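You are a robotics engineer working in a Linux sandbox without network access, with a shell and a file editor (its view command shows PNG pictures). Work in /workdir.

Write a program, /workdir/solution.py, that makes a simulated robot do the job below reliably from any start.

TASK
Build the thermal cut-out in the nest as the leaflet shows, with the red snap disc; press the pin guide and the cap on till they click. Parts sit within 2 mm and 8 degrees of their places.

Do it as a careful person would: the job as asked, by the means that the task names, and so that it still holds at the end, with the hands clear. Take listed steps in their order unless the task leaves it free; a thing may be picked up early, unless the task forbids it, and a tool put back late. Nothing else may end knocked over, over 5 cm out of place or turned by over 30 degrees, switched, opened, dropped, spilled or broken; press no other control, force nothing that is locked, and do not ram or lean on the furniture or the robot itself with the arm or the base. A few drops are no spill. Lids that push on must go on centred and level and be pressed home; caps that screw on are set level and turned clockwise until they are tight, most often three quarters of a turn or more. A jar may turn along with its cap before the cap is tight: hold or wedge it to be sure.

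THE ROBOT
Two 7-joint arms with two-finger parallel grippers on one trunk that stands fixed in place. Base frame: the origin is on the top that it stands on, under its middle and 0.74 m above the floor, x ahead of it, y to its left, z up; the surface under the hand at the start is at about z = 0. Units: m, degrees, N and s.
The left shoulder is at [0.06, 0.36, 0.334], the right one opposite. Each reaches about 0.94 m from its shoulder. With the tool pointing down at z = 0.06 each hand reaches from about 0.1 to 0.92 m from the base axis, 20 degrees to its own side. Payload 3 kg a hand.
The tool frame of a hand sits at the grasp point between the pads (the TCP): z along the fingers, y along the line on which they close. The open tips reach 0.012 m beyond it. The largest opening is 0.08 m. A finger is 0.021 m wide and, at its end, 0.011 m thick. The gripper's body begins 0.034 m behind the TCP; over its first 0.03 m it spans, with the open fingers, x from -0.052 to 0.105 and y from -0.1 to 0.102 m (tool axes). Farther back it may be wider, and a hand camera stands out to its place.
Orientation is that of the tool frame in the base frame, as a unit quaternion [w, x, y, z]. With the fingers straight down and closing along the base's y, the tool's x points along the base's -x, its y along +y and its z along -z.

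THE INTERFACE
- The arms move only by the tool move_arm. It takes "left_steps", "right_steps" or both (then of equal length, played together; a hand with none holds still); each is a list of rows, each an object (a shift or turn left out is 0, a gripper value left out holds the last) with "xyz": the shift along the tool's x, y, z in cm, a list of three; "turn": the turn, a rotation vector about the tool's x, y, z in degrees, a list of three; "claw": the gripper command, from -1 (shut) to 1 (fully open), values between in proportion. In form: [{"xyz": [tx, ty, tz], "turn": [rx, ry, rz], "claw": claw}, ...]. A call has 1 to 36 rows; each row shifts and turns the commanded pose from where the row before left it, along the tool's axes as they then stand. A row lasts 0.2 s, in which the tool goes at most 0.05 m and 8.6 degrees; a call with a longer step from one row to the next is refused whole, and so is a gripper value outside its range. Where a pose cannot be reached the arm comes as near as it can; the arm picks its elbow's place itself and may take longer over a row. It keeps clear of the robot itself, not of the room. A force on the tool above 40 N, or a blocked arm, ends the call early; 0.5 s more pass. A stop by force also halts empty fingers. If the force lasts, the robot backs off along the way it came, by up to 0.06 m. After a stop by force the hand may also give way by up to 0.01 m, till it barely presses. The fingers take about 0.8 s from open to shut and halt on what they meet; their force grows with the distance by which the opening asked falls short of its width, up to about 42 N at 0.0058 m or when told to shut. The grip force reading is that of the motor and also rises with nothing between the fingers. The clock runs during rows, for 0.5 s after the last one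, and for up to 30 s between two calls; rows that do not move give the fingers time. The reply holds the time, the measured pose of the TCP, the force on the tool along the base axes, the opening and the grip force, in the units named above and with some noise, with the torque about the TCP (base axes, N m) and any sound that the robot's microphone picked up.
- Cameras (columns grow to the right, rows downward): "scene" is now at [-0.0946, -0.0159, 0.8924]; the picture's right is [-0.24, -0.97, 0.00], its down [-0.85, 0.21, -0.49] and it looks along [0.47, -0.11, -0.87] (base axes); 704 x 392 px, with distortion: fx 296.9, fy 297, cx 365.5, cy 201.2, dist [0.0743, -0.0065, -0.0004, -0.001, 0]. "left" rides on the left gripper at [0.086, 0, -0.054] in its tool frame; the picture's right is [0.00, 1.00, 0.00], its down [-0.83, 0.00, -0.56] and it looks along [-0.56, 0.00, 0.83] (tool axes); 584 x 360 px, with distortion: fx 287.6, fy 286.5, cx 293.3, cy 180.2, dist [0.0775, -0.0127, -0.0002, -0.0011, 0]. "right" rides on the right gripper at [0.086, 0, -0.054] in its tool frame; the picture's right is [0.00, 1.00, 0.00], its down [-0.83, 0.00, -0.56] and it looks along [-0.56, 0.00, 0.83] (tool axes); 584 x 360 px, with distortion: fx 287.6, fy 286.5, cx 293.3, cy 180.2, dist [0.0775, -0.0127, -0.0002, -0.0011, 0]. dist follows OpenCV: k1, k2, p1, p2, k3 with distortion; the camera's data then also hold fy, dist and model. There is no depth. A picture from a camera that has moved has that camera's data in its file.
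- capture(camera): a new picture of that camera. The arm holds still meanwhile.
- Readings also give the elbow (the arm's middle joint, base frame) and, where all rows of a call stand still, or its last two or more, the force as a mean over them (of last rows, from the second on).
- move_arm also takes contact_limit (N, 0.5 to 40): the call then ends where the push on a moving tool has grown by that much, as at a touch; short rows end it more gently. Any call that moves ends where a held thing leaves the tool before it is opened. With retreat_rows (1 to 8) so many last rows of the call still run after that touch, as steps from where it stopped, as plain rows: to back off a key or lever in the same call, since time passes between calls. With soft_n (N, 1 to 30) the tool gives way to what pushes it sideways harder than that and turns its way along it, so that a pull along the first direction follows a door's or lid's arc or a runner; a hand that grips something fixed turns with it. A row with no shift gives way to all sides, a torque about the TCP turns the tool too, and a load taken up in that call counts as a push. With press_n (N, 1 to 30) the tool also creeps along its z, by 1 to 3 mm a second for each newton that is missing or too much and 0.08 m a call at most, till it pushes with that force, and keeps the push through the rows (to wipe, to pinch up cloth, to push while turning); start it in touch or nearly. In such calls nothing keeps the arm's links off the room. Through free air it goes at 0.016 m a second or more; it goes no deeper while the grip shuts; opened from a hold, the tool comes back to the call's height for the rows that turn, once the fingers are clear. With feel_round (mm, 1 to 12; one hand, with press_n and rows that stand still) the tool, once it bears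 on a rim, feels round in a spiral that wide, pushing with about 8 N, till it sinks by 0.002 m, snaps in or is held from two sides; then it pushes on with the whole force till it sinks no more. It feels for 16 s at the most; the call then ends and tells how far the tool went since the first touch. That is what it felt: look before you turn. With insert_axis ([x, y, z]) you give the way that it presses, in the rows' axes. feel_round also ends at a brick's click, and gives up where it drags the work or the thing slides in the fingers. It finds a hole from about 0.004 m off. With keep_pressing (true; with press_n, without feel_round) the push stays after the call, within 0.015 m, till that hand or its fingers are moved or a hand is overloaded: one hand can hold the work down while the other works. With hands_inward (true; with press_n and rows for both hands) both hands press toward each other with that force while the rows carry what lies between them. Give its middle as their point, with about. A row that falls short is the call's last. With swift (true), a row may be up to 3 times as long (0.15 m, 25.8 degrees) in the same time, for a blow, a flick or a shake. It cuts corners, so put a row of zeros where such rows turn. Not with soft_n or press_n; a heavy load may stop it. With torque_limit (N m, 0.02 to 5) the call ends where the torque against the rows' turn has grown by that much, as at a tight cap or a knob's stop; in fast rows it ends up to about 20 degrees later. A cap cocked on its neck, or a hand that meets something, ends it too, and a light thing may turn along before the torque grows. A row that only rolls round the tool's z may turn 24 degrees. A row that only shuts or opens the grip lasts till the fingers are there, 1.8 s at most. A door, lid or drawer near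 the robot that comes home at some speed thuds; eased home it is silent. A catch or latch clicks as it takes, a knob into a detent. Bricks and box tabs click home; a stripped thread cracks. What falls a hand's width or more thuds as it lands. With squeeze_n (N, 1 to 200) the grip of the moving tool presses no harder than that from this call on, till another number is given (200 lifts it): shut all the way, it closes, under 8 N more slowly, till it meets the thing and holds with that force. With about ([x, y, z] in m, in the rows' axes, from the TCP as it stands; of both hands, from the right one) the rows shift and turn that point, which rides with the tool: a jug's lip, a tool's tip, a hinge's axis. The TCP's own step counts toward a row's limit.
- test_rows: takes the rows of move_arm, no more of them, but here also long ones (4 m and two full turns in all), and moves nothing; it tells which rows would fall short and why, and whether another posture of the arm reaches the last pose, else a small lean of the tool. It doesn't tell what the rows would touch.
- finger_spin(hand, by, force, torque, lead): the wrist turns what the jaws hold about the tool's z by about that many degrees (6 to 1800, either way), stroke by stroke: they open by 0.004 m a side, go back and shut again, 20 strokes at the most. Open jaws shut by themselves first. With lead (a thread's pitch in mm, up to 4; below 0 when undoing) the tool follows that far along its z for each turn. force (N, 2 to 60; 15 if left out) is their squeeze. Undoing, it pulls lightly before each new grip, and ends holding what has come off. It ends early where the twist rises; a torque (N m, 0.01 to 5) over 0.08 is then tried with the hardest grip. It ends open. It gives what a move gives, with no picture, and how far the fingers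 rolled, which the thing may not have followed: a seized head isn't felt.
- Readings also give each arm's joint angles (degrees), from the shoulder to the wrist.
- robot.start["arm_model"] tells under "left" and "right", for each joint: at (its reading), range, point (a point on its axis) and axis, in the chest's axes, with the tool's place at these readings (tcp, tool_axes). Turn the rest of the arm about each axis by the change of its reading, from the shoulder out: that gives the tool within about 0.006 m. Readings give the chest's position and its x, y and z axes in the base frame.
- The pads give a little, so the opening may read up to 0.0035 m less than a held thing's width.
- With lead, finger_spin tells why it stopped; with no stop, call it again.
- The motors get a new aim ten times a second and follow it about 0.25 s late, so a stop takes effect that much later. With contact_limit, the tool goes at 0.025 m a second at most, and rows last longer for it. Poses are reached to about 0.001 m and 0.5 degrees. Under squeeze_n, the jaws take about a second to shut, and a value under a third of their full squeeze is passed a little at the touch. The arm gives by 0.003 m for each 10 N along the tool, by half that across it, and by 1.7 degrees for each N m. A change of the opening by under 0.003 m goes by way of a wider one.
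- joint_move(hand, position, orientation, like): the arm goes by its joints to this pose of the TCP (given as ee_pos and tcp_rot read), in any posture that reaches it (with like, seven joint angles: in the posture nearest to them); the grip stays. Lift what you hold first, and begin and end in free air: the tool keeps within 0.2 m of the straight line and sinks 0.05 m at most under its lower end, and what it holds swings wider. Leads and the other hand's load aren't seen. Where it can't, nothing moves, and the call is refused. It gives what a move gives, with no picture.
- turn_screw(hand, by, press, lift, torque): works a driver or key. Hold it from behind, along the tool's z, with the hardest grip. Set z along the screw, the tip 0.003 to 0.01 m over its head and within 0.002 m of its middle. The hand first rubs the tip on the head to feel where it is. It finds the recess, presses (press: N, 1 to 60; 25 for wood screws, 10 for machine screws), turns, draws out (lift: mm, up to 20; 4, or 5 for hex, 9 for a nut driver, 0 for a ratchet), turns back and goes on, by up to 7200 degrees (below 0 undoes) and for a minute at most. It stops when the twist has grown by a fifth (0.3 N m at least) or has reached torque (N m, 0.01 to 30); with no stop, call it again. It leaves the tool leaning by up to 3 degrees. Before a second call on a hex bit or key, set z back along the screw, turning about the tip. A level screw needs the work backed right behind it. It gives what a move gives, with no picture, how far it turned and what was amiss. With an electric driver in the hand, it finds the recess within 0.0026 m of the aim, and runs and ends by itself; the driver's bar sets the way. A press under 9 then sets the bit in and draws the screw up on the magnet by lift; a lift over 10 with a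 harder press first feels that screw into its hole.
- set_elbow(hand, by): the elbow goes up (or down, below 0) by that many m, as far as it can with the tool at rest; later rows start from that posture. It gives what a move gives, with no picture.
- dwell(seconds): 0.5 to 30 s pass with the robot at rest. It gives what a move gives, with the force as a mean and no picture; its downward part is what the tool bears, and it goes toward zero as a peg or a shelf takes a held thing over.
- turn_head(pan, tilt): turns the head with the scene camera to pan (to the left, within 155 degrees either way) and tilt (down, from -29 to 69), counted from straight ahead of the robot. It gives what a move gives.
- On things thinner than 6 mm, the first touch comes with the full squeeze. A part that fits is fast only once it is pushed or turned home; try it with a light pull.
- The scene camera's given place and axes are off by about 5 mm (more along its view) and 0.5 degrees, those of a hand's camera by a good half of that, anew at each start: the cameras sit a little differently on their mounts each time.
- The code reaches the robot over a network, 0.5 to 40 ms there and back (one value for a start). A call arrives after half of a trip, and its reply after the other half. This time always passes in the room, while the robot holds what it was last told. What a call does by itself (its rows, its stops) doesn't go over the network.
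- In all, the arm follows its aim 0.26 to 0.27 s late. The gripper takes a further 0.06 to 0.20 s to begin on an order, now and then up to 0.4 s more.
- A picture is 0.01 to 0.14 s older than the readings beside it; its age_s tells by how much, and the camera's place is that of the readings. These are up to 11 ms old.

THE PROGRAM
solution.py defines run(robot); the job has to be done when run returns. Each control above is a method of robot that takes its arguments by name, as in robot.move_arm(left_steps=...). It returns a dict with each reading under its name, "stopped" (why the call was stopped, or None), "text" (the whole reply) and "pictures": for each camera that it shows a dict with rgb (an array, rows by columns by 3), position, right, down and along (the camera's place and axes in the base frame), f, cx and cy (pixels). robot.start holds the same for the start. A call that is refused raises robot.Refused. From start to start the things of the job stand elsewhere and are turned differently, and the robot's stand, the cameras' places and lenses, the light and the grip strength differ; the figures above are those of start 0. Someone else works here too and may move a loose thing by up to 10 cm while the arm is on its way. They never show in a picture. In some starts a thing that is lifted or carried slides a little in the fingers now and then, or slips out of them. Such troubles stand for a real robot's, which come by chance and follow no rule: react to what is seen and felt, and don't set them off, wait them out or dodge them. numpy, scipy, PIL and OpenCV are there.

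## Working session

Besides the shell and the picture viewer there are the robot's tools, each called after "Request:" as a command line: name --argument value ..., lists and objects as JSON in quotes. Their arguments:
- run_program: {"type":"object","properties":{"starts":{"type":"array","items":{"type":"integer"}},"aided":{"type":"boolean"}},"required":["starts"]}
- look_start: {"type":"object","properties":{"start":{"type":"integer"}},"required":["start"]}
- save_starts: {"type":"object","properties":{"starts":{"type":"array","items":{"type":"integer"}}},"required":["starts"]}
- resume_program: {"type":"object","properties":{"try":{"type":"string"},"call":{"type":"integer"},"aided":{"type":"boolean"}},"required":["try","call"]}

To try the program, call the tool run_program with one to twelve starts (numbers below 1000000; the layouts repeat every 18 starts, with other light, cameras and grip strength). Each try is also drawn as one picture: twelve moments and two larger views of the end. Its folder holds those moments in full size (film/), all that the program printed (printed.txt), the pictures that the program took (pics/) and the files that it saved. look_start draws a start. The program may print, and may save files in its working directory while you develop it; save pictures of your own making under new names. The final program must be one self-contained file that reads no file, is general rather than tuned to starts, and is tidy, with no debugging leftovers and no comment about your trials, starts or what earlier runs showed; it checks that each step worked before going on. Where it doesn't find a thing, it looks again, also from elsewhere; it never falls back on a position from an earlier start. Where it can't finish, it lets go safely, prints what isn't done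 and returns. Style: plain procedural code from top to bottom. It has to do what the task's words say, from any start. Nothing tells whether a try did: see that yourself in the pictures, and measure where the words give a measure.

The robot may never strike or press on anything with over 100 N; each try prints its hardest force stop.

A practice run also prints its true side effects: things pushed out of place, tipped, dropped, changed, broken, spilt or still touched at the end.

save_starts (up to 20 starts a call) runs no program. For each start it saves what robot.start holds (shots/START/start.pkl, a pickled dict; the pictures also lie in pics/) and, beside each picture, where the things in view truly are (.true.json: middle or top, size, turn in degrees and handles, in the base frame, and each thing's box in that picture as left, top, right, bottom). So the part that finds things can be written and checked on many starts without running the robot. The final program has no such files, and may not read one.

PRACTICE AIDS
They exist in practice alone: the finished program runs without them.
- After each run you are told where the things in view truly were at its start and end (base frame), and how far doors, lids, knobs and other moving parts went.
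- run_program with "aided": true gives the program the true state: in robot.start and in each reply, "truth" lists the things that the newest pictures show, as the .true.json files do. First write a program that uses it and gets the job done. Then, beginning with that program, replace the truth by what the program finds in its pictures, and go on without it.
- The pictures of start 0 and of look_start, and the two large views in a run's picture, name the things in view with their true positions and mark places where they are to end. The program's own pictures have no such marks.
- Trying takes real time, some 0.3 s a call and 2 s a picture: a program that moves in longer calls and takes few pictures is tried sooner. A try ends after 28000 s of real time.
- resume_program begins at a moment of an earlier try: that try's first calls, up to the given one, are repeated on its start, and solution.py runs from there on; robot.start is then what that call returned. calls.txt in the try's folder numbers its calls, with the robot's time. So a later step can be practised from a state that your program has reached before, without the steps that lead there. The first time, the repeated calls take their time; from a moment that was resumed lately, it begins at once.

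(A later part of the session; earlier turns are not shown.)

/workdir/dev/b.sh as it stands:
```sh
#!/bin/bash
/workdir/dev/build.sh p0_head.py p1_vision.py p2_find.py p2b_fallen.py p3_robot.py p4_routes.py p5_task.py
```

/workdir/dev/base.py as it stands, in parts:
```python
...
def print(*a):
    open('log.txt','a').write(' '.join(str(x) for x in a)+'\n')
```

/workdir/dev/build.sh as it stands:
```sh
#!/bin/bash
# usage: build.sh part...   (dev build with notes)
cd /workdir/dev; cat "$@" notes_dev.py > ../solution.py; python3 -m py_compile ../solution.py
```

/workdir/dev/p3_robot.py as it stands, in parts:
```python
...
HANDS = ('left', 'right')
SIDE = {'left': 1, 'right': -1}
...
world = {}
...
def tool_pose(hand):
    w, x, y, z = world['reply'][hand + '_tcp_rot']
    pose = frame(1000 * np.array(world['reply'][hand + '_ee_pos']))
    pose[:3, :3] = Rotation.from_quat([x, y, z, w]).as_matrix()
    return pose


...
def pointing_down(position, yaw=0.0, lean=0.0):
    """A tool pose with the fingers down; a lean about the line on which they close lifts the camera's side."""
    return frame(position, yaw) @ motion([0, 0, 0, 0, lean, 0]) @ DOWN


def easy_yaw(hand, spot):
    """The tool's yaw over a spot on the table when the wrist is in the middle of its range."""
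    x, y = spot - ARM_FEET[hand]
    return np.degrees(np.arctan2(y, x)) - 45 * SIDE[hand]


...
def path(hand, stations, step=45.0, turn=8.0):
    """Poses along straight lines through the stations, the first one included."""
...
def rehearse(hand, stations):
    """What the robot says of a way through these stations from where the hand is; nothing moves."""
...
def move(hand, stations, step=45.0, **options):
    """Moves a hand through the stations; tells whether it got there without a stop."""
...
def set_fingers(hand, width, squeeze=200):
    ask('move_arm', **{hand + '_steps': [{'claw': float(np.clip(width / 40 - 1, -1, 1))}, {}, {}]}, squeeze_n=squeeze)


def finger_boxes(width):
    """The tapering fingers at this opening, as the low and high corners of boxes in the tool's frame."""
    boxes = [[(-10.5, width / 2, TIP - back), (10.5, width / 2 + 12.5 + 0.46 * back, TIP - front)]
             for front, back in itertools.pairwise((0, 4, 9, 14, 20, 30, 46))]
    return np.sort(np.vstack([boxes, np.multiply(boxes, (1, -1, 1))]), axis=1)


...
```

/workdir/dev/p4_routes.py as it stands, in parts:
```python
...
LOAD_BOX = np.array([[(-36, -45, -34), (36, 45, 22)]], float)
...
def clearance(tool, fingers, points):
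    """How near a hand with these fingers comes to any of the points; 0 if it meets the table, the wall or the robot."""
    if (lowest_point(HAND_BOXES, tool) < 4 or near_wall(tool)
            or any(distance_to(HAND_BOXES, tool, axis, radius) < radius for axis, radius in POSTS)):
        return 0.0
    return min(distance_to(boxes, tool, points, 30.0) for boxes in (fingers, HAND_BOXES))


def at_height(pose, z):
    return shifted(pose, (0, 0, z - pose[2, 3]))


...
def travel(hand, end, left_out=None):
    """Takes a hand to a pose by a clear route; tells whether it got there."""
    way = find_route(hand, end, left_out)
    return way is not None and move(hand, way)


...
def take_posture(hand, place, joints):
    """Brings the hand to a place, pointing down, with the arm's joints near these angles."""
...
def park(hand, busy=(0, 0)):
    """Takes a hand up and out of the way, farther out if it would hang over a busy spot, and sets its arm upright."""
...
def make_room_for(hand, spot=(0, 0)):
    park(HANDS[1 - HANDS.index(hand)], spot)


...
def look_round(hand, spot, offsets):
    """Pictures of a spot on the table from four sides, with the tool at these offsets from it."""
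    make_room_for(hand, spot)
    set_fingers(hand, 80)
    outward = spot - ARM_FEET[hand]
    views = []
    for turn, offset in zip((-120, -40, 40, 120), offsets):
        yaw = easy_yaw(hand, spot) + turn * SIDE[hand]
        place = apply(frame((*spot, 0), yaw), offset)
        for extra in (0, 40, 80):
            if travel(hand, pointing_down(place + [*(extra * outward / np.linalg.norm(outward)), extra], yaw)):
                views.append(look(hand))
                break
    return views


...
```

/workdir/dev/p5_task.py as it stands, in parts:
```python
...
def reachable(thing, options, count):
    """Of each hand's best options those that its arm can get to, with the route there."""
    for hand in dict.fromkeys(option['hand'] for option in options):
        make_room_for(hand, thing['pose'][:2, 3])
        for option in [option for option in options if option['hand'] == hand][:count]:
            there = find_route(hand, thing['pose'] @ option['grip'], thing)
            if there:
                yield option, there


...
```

```bash
cd /workdir; dev/b.sh; cat runs/047_start181/res.txt
```

```text
elbow [0.1543, 0.2457, 0.6251] [31.0, 13.7, 36.1, 138.5, -15.7, 31.3, -33.4]
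  35 -132 .. .. Y- YY YY YY .. .. YY .. .. YY 
  15 -160 -- -- aa .. -- -- -- -- aa aa aa -- 
  69 -244 .. .. .. .. .. .. .. .. .. .. .. .. 
  96  -99 YY .. .. YY YY YY YY .. .. YY .. YY 
  67 -121 -- aa Ya YY YY YY YY -- YY YY -Y YY 
  50 -190 .. .. .. .. .. .. .. .. -- -- -- .. 
  80 -220 .. .. .. .. .. .. .. .. .. .. .. .. 
  20 -130 .. .. -- -- -- -- .. .. -- .. xx -- 
elbow [0.291, 0.3087, 0.5584] [-7.2, 40.7, 73.7, 134.4, -56.5, 48.3, -6.5]
  35 -132 .. .. Y- YY YY YY .. .. YY .. .. YY 
  15 -160 -- -- aa .. -- -- -- -- aa aa aa -- 
  69 -244 .. .. .. .. .. .. .. .. .. .. .. .. 
  96  -99 YY .. .. YY YY YY YY .. .. YY .. YY 
  67 -121 -- aa Ya YY YY YY YY -- YY YY -Y YY 
  50 -190 .. .. .. .. .. .. .. .. -- -- -- .. 
  80 -220 .. .. .. .. .. .. .. .. .. .. .. .. 
  20 -130 .. .. -- -- -- -- .. .. -- .. xx -- 
elbow [0.3429, 0.3339, 0.4911] [-11.7, 56.9, 80.4, 132.9, -69.6, 61.4, -0.1]
  35 -132 .. .. Y- YY YY YY .. .. YY .. .. YY 
  15 -160 -- -- aa .. -- -- -- -- aa aa aa -- 
  69 -244 .. .. .. .. .. .. .. .. .. .. .. .. 
  96  -99 YY .. .. YY YY YY YY .. .. YY .. YY 
  67 -121 -- aa Ya YY YY YY YY -- YY YY -Y YY 
  50 -190 .. .. .. .. .. .. .. .. -- -- -- .. 
  80 -220 .. .. .. .. .. .. .. .. .. .. .. .. 
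  20 -130 .. .. -- -- -- -- .. .. -- .. xx -- 
elbow [0.3708, 0.3511, 0.4363] [-13.4, 69.9, 84.7, 132.2, -78.0, 72.6, 2.8]
  35 -132 .. .. Y- YY YY YY .. .. YY .. .. YY 
  15 -160 -- -- aa .. -- -- -- -- aa aa aa -- 
  69 -244 .. .. .. .. .. .. .. .. .. .. .. .. 
  96  -99 YY .. .. YY YY YY YY .. .. YY .. YY 
  67 -121 -- aa Ya YY YY YY YY -- YY YY -Y YY 
  50 -190 .. .. .. .. .. .. .. .. -- -- -- .. 
  80 -220 .. .. .. .. .. .. .. .. .. .. .. .. 
  20 -130 .. .. -- -- -- -- .. .. -- .. xx -- 
```

```bash
cd /workdir; cat > dev/e14.py <<'E'


def run(robot):
    world.update(robot=robot, reply=robot.start, table={}, loose=[], built=[], mistaken=[], mislaid={}, failed=[],
                 holding=None, popped=False, leaflet=None, clutter=np.zeros((0, 2)))
    world['aim'] = {hand: tool_pose(hand) for hand in HANDS}
    for hand in HANDS:
        move(hand, [at_height(world['aim'][hand], max(330, world['aim'][hand][2, 3]))])
    for hand in HANDS:
        take_posture(hand, pointing_down((360, 420 * SIDE[hand], 360)), [-20, -40, 0, 150, 0, 68, -20])
    hand = 'left'
    out = open('res.txt', 'w')
    for vx, dy, h, turn in ((250, 0, 130, 1), (250, 0, 130, 0), (250, 40, 130, 1), (250, 0, 170, 1), (250, 0, 170, 0), (250, 0, 100, 0), (250, -50, 130, 0)):
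        print('via', vx, dy, h, turn, file=out)
        for x, y in ((35, -132), (15, -160), (67, -121), (50, -150)):
            line = ''
            for yaw in range(0, 360, 30):
                end = pointing_down((x, y, 19), yaw)
                if clearance(end, finger_boxes(16), np.zeros((0, 3))) < 1:
                    line += '. '
                    continue
                start = world['aim'][hand]
                over = at_height(end, h)
                via = pointing_down((vx, y + dy, h), yaw if turn else easy_yaw(hand, np.array([vx, y + dy])))
                for way in ([via, over, end], ):
                    if not all(clearance(pose, LOAD_BOX, np.zeros((0, 3))) > 9 for pose in path(hand, [start] + way[:-1], 25.0, 12.0)):
                        line += 'x'
                        continue
                    text = rehearse(hand, way)
                    line += 'Y' if 'fall short' not in text else '-' if 'no clear posture' in text else 'a'
                line += ' '
            print('%4d %4d' % (x, y), line, file=out, flush=True)
E
dev/build.sh p0_head.py p1_vision.py p2_find.py p2b_fallen.py p3_robot.py p4_routes.py e14.py
```

```text
(no output)
```

Request:
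run_program --starts '[181]' --aided true

```text
start 181: the program ran to its end; ended at 15 s after 291 calls; force stops 0; side effects: none; picture: runs/048_start181/film.png
truly, at the start (base frame, m): ceramic body middle [0.163, 0.058, 0.012], turned 32.0 degrees; terminal block middle [0.19, -0.29, 0.007], turned 15.0 degrees; terminal block middle [0.354, -0.091, 0.007], turned 28.0 degrees; contact bridge middle [0.035, -0.132, 0.007], turned 171.0 degrees; red snap disc middle [0.262, 0.148, 0.004], turned -115.0 degrees; pin guide middle [0.352, 0.097, 0.006], turned 46.0 degrees; sensing cap middle [0.268, -0.107, 0.006], turned -77.0 degrees; leaflet middle [0.549, 0.001, 0.133], turned -94.0 degrees; blue snap disc middle [0.37, -0.03, 0.004], turned 90.0 degrees; thumb nut middle [0.39, 0.41, 0.008], turned 90.0 degrees; thumb nut middle [0.33, 0.41, 0.008], turned 90.0 degrees; brass spacer middle [0.39, 0.48, 0.006], turned -90.0 degrees
truly, at the end (base frame, m): ceramic body middle [0.163, 0.058, 0.012], turned 32.0 degrees; terminal block middle [0.19, -0.29, 0.007], turned 15.0 degrees; terminal block middle [0.354, -0.091, 0.007], turned 28.0 degrees; contact bridge middle [0.035, -0.132, 0.007], turned 171.0 degrees; red snap disc middle [0.262, 0.148, 0.004], turned -115.0 degrees; pin guide middle [0.352, 0.097, 0.006], turned 46.0 degrees; sensing cap middle [0.268, -0.107, 0.006], turned -77.0 degrees; dial thermometer middle [0.258, 0.47, 0.041], turned -90.0 degrees; thumb nut middle [0.33, 0.41, 0.008], turned 90.0 degrees; thumb nut middle [0.39, 0.41, 0.008], turned 90.0 degrees; brass spacer middle [0.33, 0.48, 0.006], turned -90.0 degrees; brass spacer middle [0.39, 0.48, 0.006], turned -90.0 degrees; cartridge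 heater middle [0.258, 0.532, 0.03], turned -90.0 degrees; ceramic stand-off middle [0.33, 0.545, 0.01], turned -90.0 degrees; ceramic stand-off middle [0.39, 0.545, 0.01], turned -90.0 degrees; finger guard middle [0.39, 0.72, 0.036], turned -90.0 degrees
```

```bash
cd /workdir; dev/b.sh; cat runs/048_start181/res.txt
```

```text
via 250 0 130 1
  35 -132 . . - - - a . . - . . - 
  15 -160 - - a . - - - - a a a - 
  67 -121 - a a a a a a - - - - - 
  50 -150 - a a - a a - - a a a a 
via 250 0 130 0
  35 -132 . . Y - Y a . . - . . - 
  15 -160 - - a . - - - - a a a - 
  67 -121 - a Y Y Y Y Y - - - - - 
  50 -150 - a Y - Y Y - - a a a a 
via 250 40 130 1
  35 -132 . . - - - a . . - . . - 
  15 -160 - - a . - - - - a a a - 
  67 -121 - a a a a a a - - - - - 
  50 -150 - a a - a a - - a a a a 
via 250 0 170 1
  35 -132 . . - - - a . . - . . - 
  15 -160 - - a . - - - - a a a - 
  67 -121 - a a a a a a - - - - - 
  50 -150 - a a - a a - - a a a a 
via 250 0 170 0
  35 -132 . . Y Y - a . . - . . - 
  15 -160 - - a . - - - - a a a - 
  67 -121 - a Y Y Y Y Y - - - - - 
  50 -150 - a Y - a a - - a a a a 
via 250 0 100 0
  35 -132 . . Y Y - a . . - . . - 
  15 -160 - - a . - - - - a a a - 
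  67 -121 - a Y Y Y Y Y - - - - - 
  50 -150 - a Y - Y Y - - a a a a 
via 250 -50 130 0
  35 -132 . . Y Y Y a . . - . . - 
  15 -160 - - a . - - - - a a a - 
  67 -121 - a Y Y Y Y Y - - - - - 
  50 -150 - a Y - Y Y - - a a a a 
```

```bash
cd /workdir; python3 - <<'E'
s=open('dev/p5_task.py').read()
old='''        make_room_for(hand, thing['pose'][:2, 3])
        for option in [option'''
new='''        come_near(hand, thing['pose'][:2, 3])
        for option in [option'''
assert old in s
s=s.replace(old,new)
open('dev/p5_task.py','w').write(s)
s=open('dev/p4_routes.py').read()
old='''    park(HANDS[1 - HANDS.index(hand)], spot)
'''
new=old+'''

def come_near(hand, spot):
    """Gets the arms ready for one hand to go to a spot. The way round the mast begins low down in front of it."""
    make_room_for(hand, spot)
    if spot[0] < 130 and spot[1] * SIDE[hand] < 0:
        front = np.array([240, -100 * SIDE[hand]])
        travel(hand, pointing_down((*front, 130), easy_yaw(hand, front)))
'''
s=s.replace(old,new)
old='''    make_room_for(hand, spot)
    set_fingers(hand, 80)
    outward'''
assert old in s
s=s.replace(old,'''    come_near(hand, spot)
    set_fingers(hand, 80)
    outward''')
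open('dev/p4_routes.py','w').write(s)
E
dev/b.sh; grep -n "RECOVER\|LOST\|REFASTENED\|pressed\|no plan\|not gripped\|stopped" runs/045_start170/log.txt runs/045_start178/log.txt| cut -c1-260
```

```text
runs/045_start170/log.txt:8:[66 94s 108w] no plan body 0
runs/045_start170/log.txt:156:[266 185s 275w]    stopped: stopped in row 7 (right hand): the held thing left the tool; the commanded pose is now the measured one
runs/045_start170/log.txt:157:[266 185s 275w] LOST body [260.27 129.78   0.   -53.6    0.  ] [205.2   23.2   57.4   93.08   0.41]
runs/045_start170/log.txt:158:[283 203s 298w] RECOVER body [232.74  76.49] 4 [249.48 116.58   0.76 121.12   1.17] [-0.02 -0.01  1.  ] 0.69
runs/045_start170/log.txt:344:[618 488s 479w] pressed guide right 15 [-0.33 -0.   -0.1  -0.16 -0.03 -0.08] [-2.3, -3.1, 15.6] True
runs/045_start170/log.txt:386:[723 605s 532w] pressed cap right 15 [-0.95  0.02 -0.    0.35 -0.09  0.22] [-1.9, -4.4, 14.1] True
runs/045_start170/log.txt:390:[739 624s 540w] REFASTENED right True False
runs/045_start178/log.txt:22:[80 88s 119w] no plan body 0
runs/045_start178/log.txt:55:[235 297s 327w] RECOVER terminal [ 88.69 108.39] 4 [115.48 201.27  12.98  71.39  45.71] [ 0.7   0.16 -0.7 ] 0.31
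runs/045_start178/log.txt:58:[259 334s 350w] RECOVER terminal [ 88.69 108.39] 4 [114.55 201.65  12.43  69.41  39.38] [ 0.62  0.15 -0.77] 0.29
runs/045_start178/log.txt:78:[321 416s 388w] RECOVER terminal [ 88.69 108.39] 4 [116.26 204.05  11.74  66.13  21.86] [ 0.35  0.13 -0.93] 0.30
runs/045_start178/log.txt:84:[330 441s 395w] no plan terminal 0
runs/045_start178/log.txt:181:[563 692s 554w] pressed guide right 15 [-0.42 -1.08  0.3   0.19 -0.12  0.17] [0.8, -4.4, 15.2] True
runs/045_start178/log.txt:210:[634 764s 596w] pressed cap right 15 [-0.44 -1.26  0.    0.19 -0.12 -0.44] [-2.0, -2.1, 14.0] True
```

```bash
cd /workdir; sed -n 40,100p runs/045_start178/log.txt | cut -c1-280; sed -n 335,392p runs/045_start170/log.txt | cut -c1-220; grep -n "pop" runs/045_start170/replies.txt
```

```text
[182 244s 292w] gripped body opening 39.10 [ 0.55 -0.4  -1.   -0.16 -0.    0.4 ]
[187 248s 295w] held body opening 39.10 sag 0.00 0.43
[187 248s 295w]    truth body [-0.98 -0.33  0.3 ] tilt 0 yaw 0.16
[187 248s 295w] carrier [-0.03  0.01  0.    0.    0.    0.13] 0.59
[189 250s 296w]    settled 1 [-0.26  0.2   0.7  -0.08  0.08  0.06]
[190 253s 297w] lowered [0. 0.] [ 0.17 -0.7  -0.1  -0.    0.    0.1 ] [-0.3, -0.2, -0.2]
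[195 258s 300w] placed body [250.07 159.57  16.    90.37   0.  ] [-0.64 -0.12  0.    0.    0.    0.1 ] 0.68
[197 258s 300w] plan terminal right [ 95.24 119.31  14.1   57.76   0.  ] cost 1.20
[202 264s 302w]    seen guide [159.48 152.29   0.   -86.23   0.  ] moved 0.49 score 0.74 0.74
[202 264s 303w]    seen terminal [ 88.69 108.39   0.    57.17   0.  ] moved 0.82 score 0.68 0.68
[207 268s 305w] hover terminal [ 91.97 106.8    0.    55.04   0.  ] [ 0.44 -3.62  0.    0.    0.   -2.12] 0.02
[209 268s 305w] plan terminal right [  96.01  119.73   14.1  -122.83    0.  ] cost 1.41
[214 276s 308w]    seen terminal [ 94.97 113.27   0.   -13.89   0.  ] moved 7.95 score 0.01 0.00
[218 279s 311w]    seen guide [159.77 151.37   0.   -86.11   0.  ] moved 0.96 score 0.53 0.53
[218 279s 311w]    seen terminal [  82.34  105.06    0.   -149.05    0.  ] moved 7.17 score 0.02 0.00
[235 297s 327w] RECOVER terminal [ 88.69 108.39] 4 [115.48 201.27  12.98  71.39  45.71] [ 0.7   0.16 -0.7 ] 0.31
[237 297s 328w] plan terminal right [303.54 -87.74  14.1   41.26   0.  ] cost 1.39
[242 309s 331w]    seen terminal [311.91 -80.74   0.    39.38   0.  ] moved 2.61 score 0.66 0.66
[259 334s 350w] RECOVER terminal [ 88.69 108.39] 4 [114.55 201.65  12.43  69.41  39.38] [ 0.62  0.15 -0.77] 0.29
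[259 334s 350w] unfold right [ 84.02  85.12 143.22  11.49   0.  ] [0. 0.]
[263 347s 353w] untwist right [-28.6, 31.9, 95.2, 115.1, -33.2, 71.8, 78.6]
[264 348s 354w] joint move right [-32.8, 13.5, 92.5, 116.8, -14.7, 64.8, 65.6]
[265 351s 355w]    now [52.7, -19.0, 2.0, 128.9, 0.6, 70.1, 54.5]
[267 354s 355w] joint move right [27.9, -55.4, -31.7, 153.7, -26.0, 78.4, 14.1]
[268 356s 356w]    now [-15.9, -46.6, 4.0, 155.1, 2.9, 71.4, -13.9]
[270 356s 357w] plan terminal right [322.35 -72.18  14.1   39.38   0.  ] cost 0.93
[275 362s 359w]    seen terminal [312.03 -81.01   0.    39.15   0.  ] moved 0.30 score 0.63 0.63
[280 366s 361w] hover terminal [312.2  -80.84   0.    38.69   0.  ] [ 0.23  0.03  0.    0.    0.   -0.46] 0.67
[282 368s 362w]    settled 1 [ 0.19  0.02  0.7   0.11 -0.32  0.21]
[284 370s 362w]    settled 0 [-0.4   0.45  0.1   0.07  0.15 -0.26]
[285 372s 363w] gripped terminal opening 10.80 [ 0.4  -0.45 -0.1  -0.07 -0.15  0.26]
[290 377s 366w] held terminal opening 10.80 sag 0.00 0.54
[290 377s 366w]    truth terminal [-0.11 -0.36  0.37] tilt 0 yaw -0.16
[290 377s 366w] carrier [-0.26 -0.26  0.    0.    0.    0.32] 0.54
[297 384s 369w]    settled 5 [ 0.08 -0.13 -0.6   0.01 -0.06 -0.04]
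[298 388s 370w] lowered [0. 0.] [-0.28 -0.07 -0.2  -0.01  0.06  0.04] [-0.3, 0.7, 0.3]
[299 388s 371w] drawn [-1.38  0.01 -0.2  -0.01  0.06  0.04] [0.5, -0.1, 0.7]
[304 394s 373w] placed terminal [249.93 182.16  22.    90.54   0.  ] [ 0.75  0.12  0.    0.    0.   -0.15] 0.58
[321 416s 388w] RECOVER terminal [ 88.69 108.39] 4 [116.26 204.05  11.74  66.13  21.86] [ 0.35  0.13 -0.93] 0.30
[325 430s 392w] untwist right [-33.9, 16.1, 94.7, 117.6, -18.0, 65.1, 69.0]
[326 431s 392w] joint move right [-36.7, 10.7, 95.7, 118.1, -12.1, 63.4, 64.7]
[327 434s 393w]    now [52.8, -19.0, 1.9, 128.8, 0.6, 70.2, 54.6]
[329 438s 394w] joint move right [28.1, -55.4, -32.0, 153.6, -26.5, 78.4, 14.2]
[330 441s 395w]    now [-15.8, -46.7, 4.0, 155.2, 2.9, 71.4, -14.3]
[330 441s 395w] no plan terminal 0
[350 457s 413w] survey [('spare disc', [369.0, 122.0, -0.0], 0.67), ('cap', [193.0, -24.0, -0.0], 0.55), ('disc', [335.0, 240.0, -0.0], 0.51), ('guide', [159.0, 153.0, -86.0], 0.51), ('terminal', [115.0, 202.0, 65.0], 0.39)]
[380 496s 451w] survey [('spare disc', [369.0, 122.0, -0.0], 0.66), ('cap', [192.0, -23.0, -0.0], 0.64), ('disc', [334.0, 240.0, -0.0], 0.62), ('guide', [159.0, 153.0, -86.0], 0.57), ('bridge', [194.0, 307.0, -38.0], 0.52), ('terminal', [112.0, 202.0, 67.0], 0.44)]
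[381 496s 464w]    test right [112.11 201.88  13.6  126.56   0.  ] row 2, 3 (row 2: the arm would meet the other arm; short by 0.009 m and 1.0 degrees; no clear posture reaches the last pose from here; it does with the tool turned by [9.0, -12.0, 0.0] degrees about the base axes)
[382 496s 465w]    test right [112.11 201.88  13.6  111.56   0.  ] row 2 (row 2: the arm would meet the other arm; short by 0.009 m and 1.0 degrees; another posture of the arm reaches the last pose)
[383 496s 465w]    test right [112.11 201.88  13.6  111.56   0.  ] row 3, 4 (row 3: the arm would meet the other arm; short by 0.014 m and 0.0 degrees; another posture of the arm reaches the last pose)
[384 496s 465w]    test right [112.11 201.88  13.6  111.56   0.  ] row 3, 4 (row 3: the arm would meet the other arm; short by 0.011 m and 0.0 degrees; another posture of the arm reaches the last pose)
[385 496s 466w]    test right [112.11 201.88  13.6  111.56   0.  ] row 1, 2, 3, 4 (row 1: the arm would meet the other arm; short by 0.071 m and 0.0 degrees; another posture of the arm reaches the last pose)
[386 496s 466w]    test right [112.11 201.88  13.6  111.56   0.  ] row 1, 2 (row 1: the arm would meet the other arm; short by 0.009 m and 1.0 degrees; another posture of the arm reaches the last pose)
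[387 496s 466w]    test right [112.11 201.88  13.6  111.56   0.  ] row 3, 4 (row 3: the arm would meet the other arm; short by 0.008 m and 0.0 degrees; another posture of the arm reaches the last pose)
[388 496s 467w]    test right [112.11 201.88  13.6  111.56   0.  ] row 2, 3 (row 2: the arm would meet the other arm; short by 0.007 m and 0.0 degrees; another posture of the arm reaches the last pose)
[389 496s 467w]    test right [112.11 201.88  13.6  111.56   0.  ] row 1, 2, 3, 4 (row 1: the arm would meet the other arm; short by 0.071 m and 0.0 degrees; another posture of the arm reaches the last pose)
[390 496s 467w]    test right [112.11 201.88  13.6  111.56   0.  ] row 2, 3 (row 2: the arm would meet the other arm; short by 0.017 m and 2.0 degrees; another posture of the arm reaches the last pose)
[391 496s 468w]    test right [112.11 201.88  13.6  111.56   0.  ] row 4, 5 (row 4: the arm would meet the other arm; short by 0.014 m and 0.0 degrees; another posture of the arm reaches the last pose)
[392 496s 468w]    test right [112.11 201.88  13.6  111.56   0.  ] row 3, 4 (row 3: the arm would meet the other arm; short by 0.013 m and 0.0 degrees; another posture of the arm reaches the last pose)
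[393 496s 469w]    test right [112.11 201.88  13.6  111.56   0.  ] row 2, 3, 4 (row 2: the arm would meet the other arm; short by 0.067 m and 0.0 degrees; another posture of the arm reaches the last pose)
[394 496s 469w]    test right [111.11 199.58  15.41  66.56  12.  ] row 2, 3 (row 2: the arm would meet the robot's body; short by 0.011 m and 1.0 degrees; no clear posture reaches the last pose from here; it does with the tool turned by [6.0, 13.0, 3.0] degrees about the base axe
[597 456s 464w]    truth guide [ 0.34 -0.57  0.45] tilt 0 yaw -0.23
[597 456s 464w] carrier [-0.77  0.75  0.    0.    0.   -0.18] 0.71
[603 462s 469w]    settled 5 [-0.12 -0.02  0.1   0.06 -0.1  -0.02]
[604 464s 470w]    sound: heard snap
[604 464s 470w] lowered [0. 0.] [ 0.52 -0.38 -0.3   0.06 -0.02 -0.09] [-0.1, 0.6, -2.1]
[608 472s 473w] joint move left [-53.3, -56.8, 33.2, 153.5, 27.9, 79.8, -39.0]
[609 474s 473w]    now [-16.0, -46.7, 4.0, 155.2, 3.1, 71.2, -14.1]
[614 482s 476w]    settled 1 [-0.31  0.92  0.6   0.16  0.03  0.08]
[617 485s 477w]    settled 1 [ 0.13 -0.53 -0.6   0.16  0.03  0.08]
[618 488s 479w] pressed guide right 15 [-0.33 -0.   -0.1  -0.16 -0.03 -0.08] [-2.3, -3.1, 15.6] True
[622 491s 481w] placed guide [200.64   9.93  34.    90.03   0.  ] [ 0.33 -1.1   0.    0.    0.    0.01] 0.74
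[624 496s 482w] joint move right [-38.1, -50.9, 22.3, 154.5, 17.8, 74.8, -28.2]
[625 498s 483w]    now [-16.1, -46.8, 4.2, 155.2, 3.1, 71.3, -14.1]
[627 498s 483w] plan disc left [346.38  44.85  17.1   -0.     0.  ] cost 1.29
[632 503s 485w]    seen spare disc [319.5  -30.04   0.    -0.     0.  ] moved 0.75 score 0.75 0.75
[632 503s 485w]    seen disc [346.05  44.58   0.    -0.     0.  ] moved 0.43 score 0.80 0.80
[637 506s 488w] hover disc [347.35  44.4    0.    -0.     0.  ] [ 1.31 -0.17  0.    0.    0.    0.  ] 0.69
[640 509s 489w]    settled 2 [ 0.15 -0.4  -0.7   0.   -0.11  0.23]
[643 512s 490w]    settled 1 [ 0.24 -0.4  -0.4  -0.11 -0.11 -0.23]
[644 514s 490w] gripped disc opening 28.60 [-0.15  0.3   0.4  -0.46 -0.11  0.23]
[649 521s 494w] held disc opening 28.60 sag 0.50 0.74
[649 521s 494w]    truth disc [-1.32 -0.01 -0.21] tilt 1 yaw 0.18
[649 521s 494w] carrier [-0.27  0.37  0.    0.    0.    0.03] 0.71
[655 526s 497w]    settled 5 [ 0.19  0.33 -0.29  0.05 -0.08 -0.09]
[656 528s 498w] lowered [0. 0.] [ 1.1  -0.24 -4.01 -0.05  0.08 -0.01] [-0.1, 1.1, -0.3]
[659 530s 499w] held disc opening 28.60 sag 0.00 0.74
[659 530s 499w]    truth disc [-0.77 -0.33 -0.1 ] tilt 0 yaw -0.07
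[665 535s 502w]    settled 5 [ 0.08 -0.08  0.5   0.05 -0.09  0.42]
[666 537s 503w] lowered [0. 0.] [-0.22  0.87 -3.4  -0.05  0.09 -0.42] [-0.8, -0.5, 0.0]
[667 539s 504w] lowered [0. 0.] [ 0.06  0.1   0.5  -0.05  0.09 -0.42] [-0.2, 0.1, 1.2]
[672 544s 506w] placed disc [ 200.73   10.46   42.   -119.94    0.  ] [-0.93  0.01  0.    0.    0.   -0.  ] 0.78
[676 551s 508w] untwist left [-78.6, 0.6, 134.1, 117.7, -0.4, 62.5, 55.4]
[677 552s 508w] joint move left [-78.5, 0.7, 134.1, 117.8, -0.4, 62.4, 55.4]
[678 558s 510w]    now [52.6, -18.9, 2.1, 128.7, 0.6, 70.4, 54.6]
[680 560s 510w] joint move left [28.0, -54.8, -32.4, 153.8, -26.2, 77.5, 13.7]
[681 562s 511w]    now [-15.8, -46.6, 3.8, 155.0, 3.0, 71.5, -14.3]
[683 562s 512w] plan cap right [175.83 121.01  15.1  135.     0.  ] cost 0.81
[688 569s 515w]    seen cap [175.9  120.64   0.    -0.     0.  ] moved 0.38 score 0.67 0.67
[693 573s 517w] hover cap [175.78 121.14   0.    -0.     0.  ] [-0.12  0.5   0.    0.    0.    0.  ] 0.74
[696 576s 518w]    settled 2 [-0.05 -0.15  0.1   0.09  0.21 -0.28]
[698 579s 519w]    settled 0 [-0.26  0.06 -0.   -0.09 -0.21  0.23]
[699 580s 519w] gripped cap opening 40.30 [ 0.26 -0.06  0.1   0.09  0.21 -0.23]
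[704 584s 522w] held cap opening 40.30 sag 0.00 0.65
[704 584s 522w]    truth cap [ 0.4  -0.24 -0.4 ] tilt 0 yaw -0.14
[704 584s 522w] carrier [ 0.61 -0.07  0.    0.    0.   -0.19] 0.73
[711 591s 526w]    settled 5 [ 0.79  0.57 -0.3  -0.03 -0.13  0.14]
[712 593s 528w] lowered [0. 0.] [-0.32 -0.35 -3.5  -0.11 -0.05 -0.14] [-0.4, 0.1, -0.9]
[712 593s 528w] lowered [0. 0.] [-0.32 -0.35 -3.5  -0.11 -0.05 -0.14] [-0.4, 0.1, -0.9]
[718 598s 530w]    settled 0 [ 0.73 -0.99  0.6  -0.12 -0.19  0.45]
[722 602s 531w]    settled 2 [ 0.28  0.01  0.2  -0.51  0.06 -0.22]
[723 605s 532w]    sound: heard snap, pop
[723 605s 532w] pressed cap right 15 [-0.95  0.02 -0.    0.35 -0.09  0.22] [-1.9, -4.4, 14.1] True
[727 609s 534w] placed cap [200.2   11.17  42.   -30.16   0.  ] [-0.75  0.28  0.    0.    0.   -0.  ] 0.77
[733 616s 536w]    settled 2 [ 0.24 -0.13 -0.3  -0.11  0.11  0.08]
[736 620s 538w]    sound: heard snap
[739 624s 540w] REFASTENED right True False
[741 629s 541w] joint move right [-42.2, -52.3, 25.3, 154.6, 20.7, 75.7, -31.5]
[742 631s 542w]    now [-15.9, -46.7, 3.8, 155.2, 3.0, 71.4, -14.5]
8526:heard: snap, pop
```

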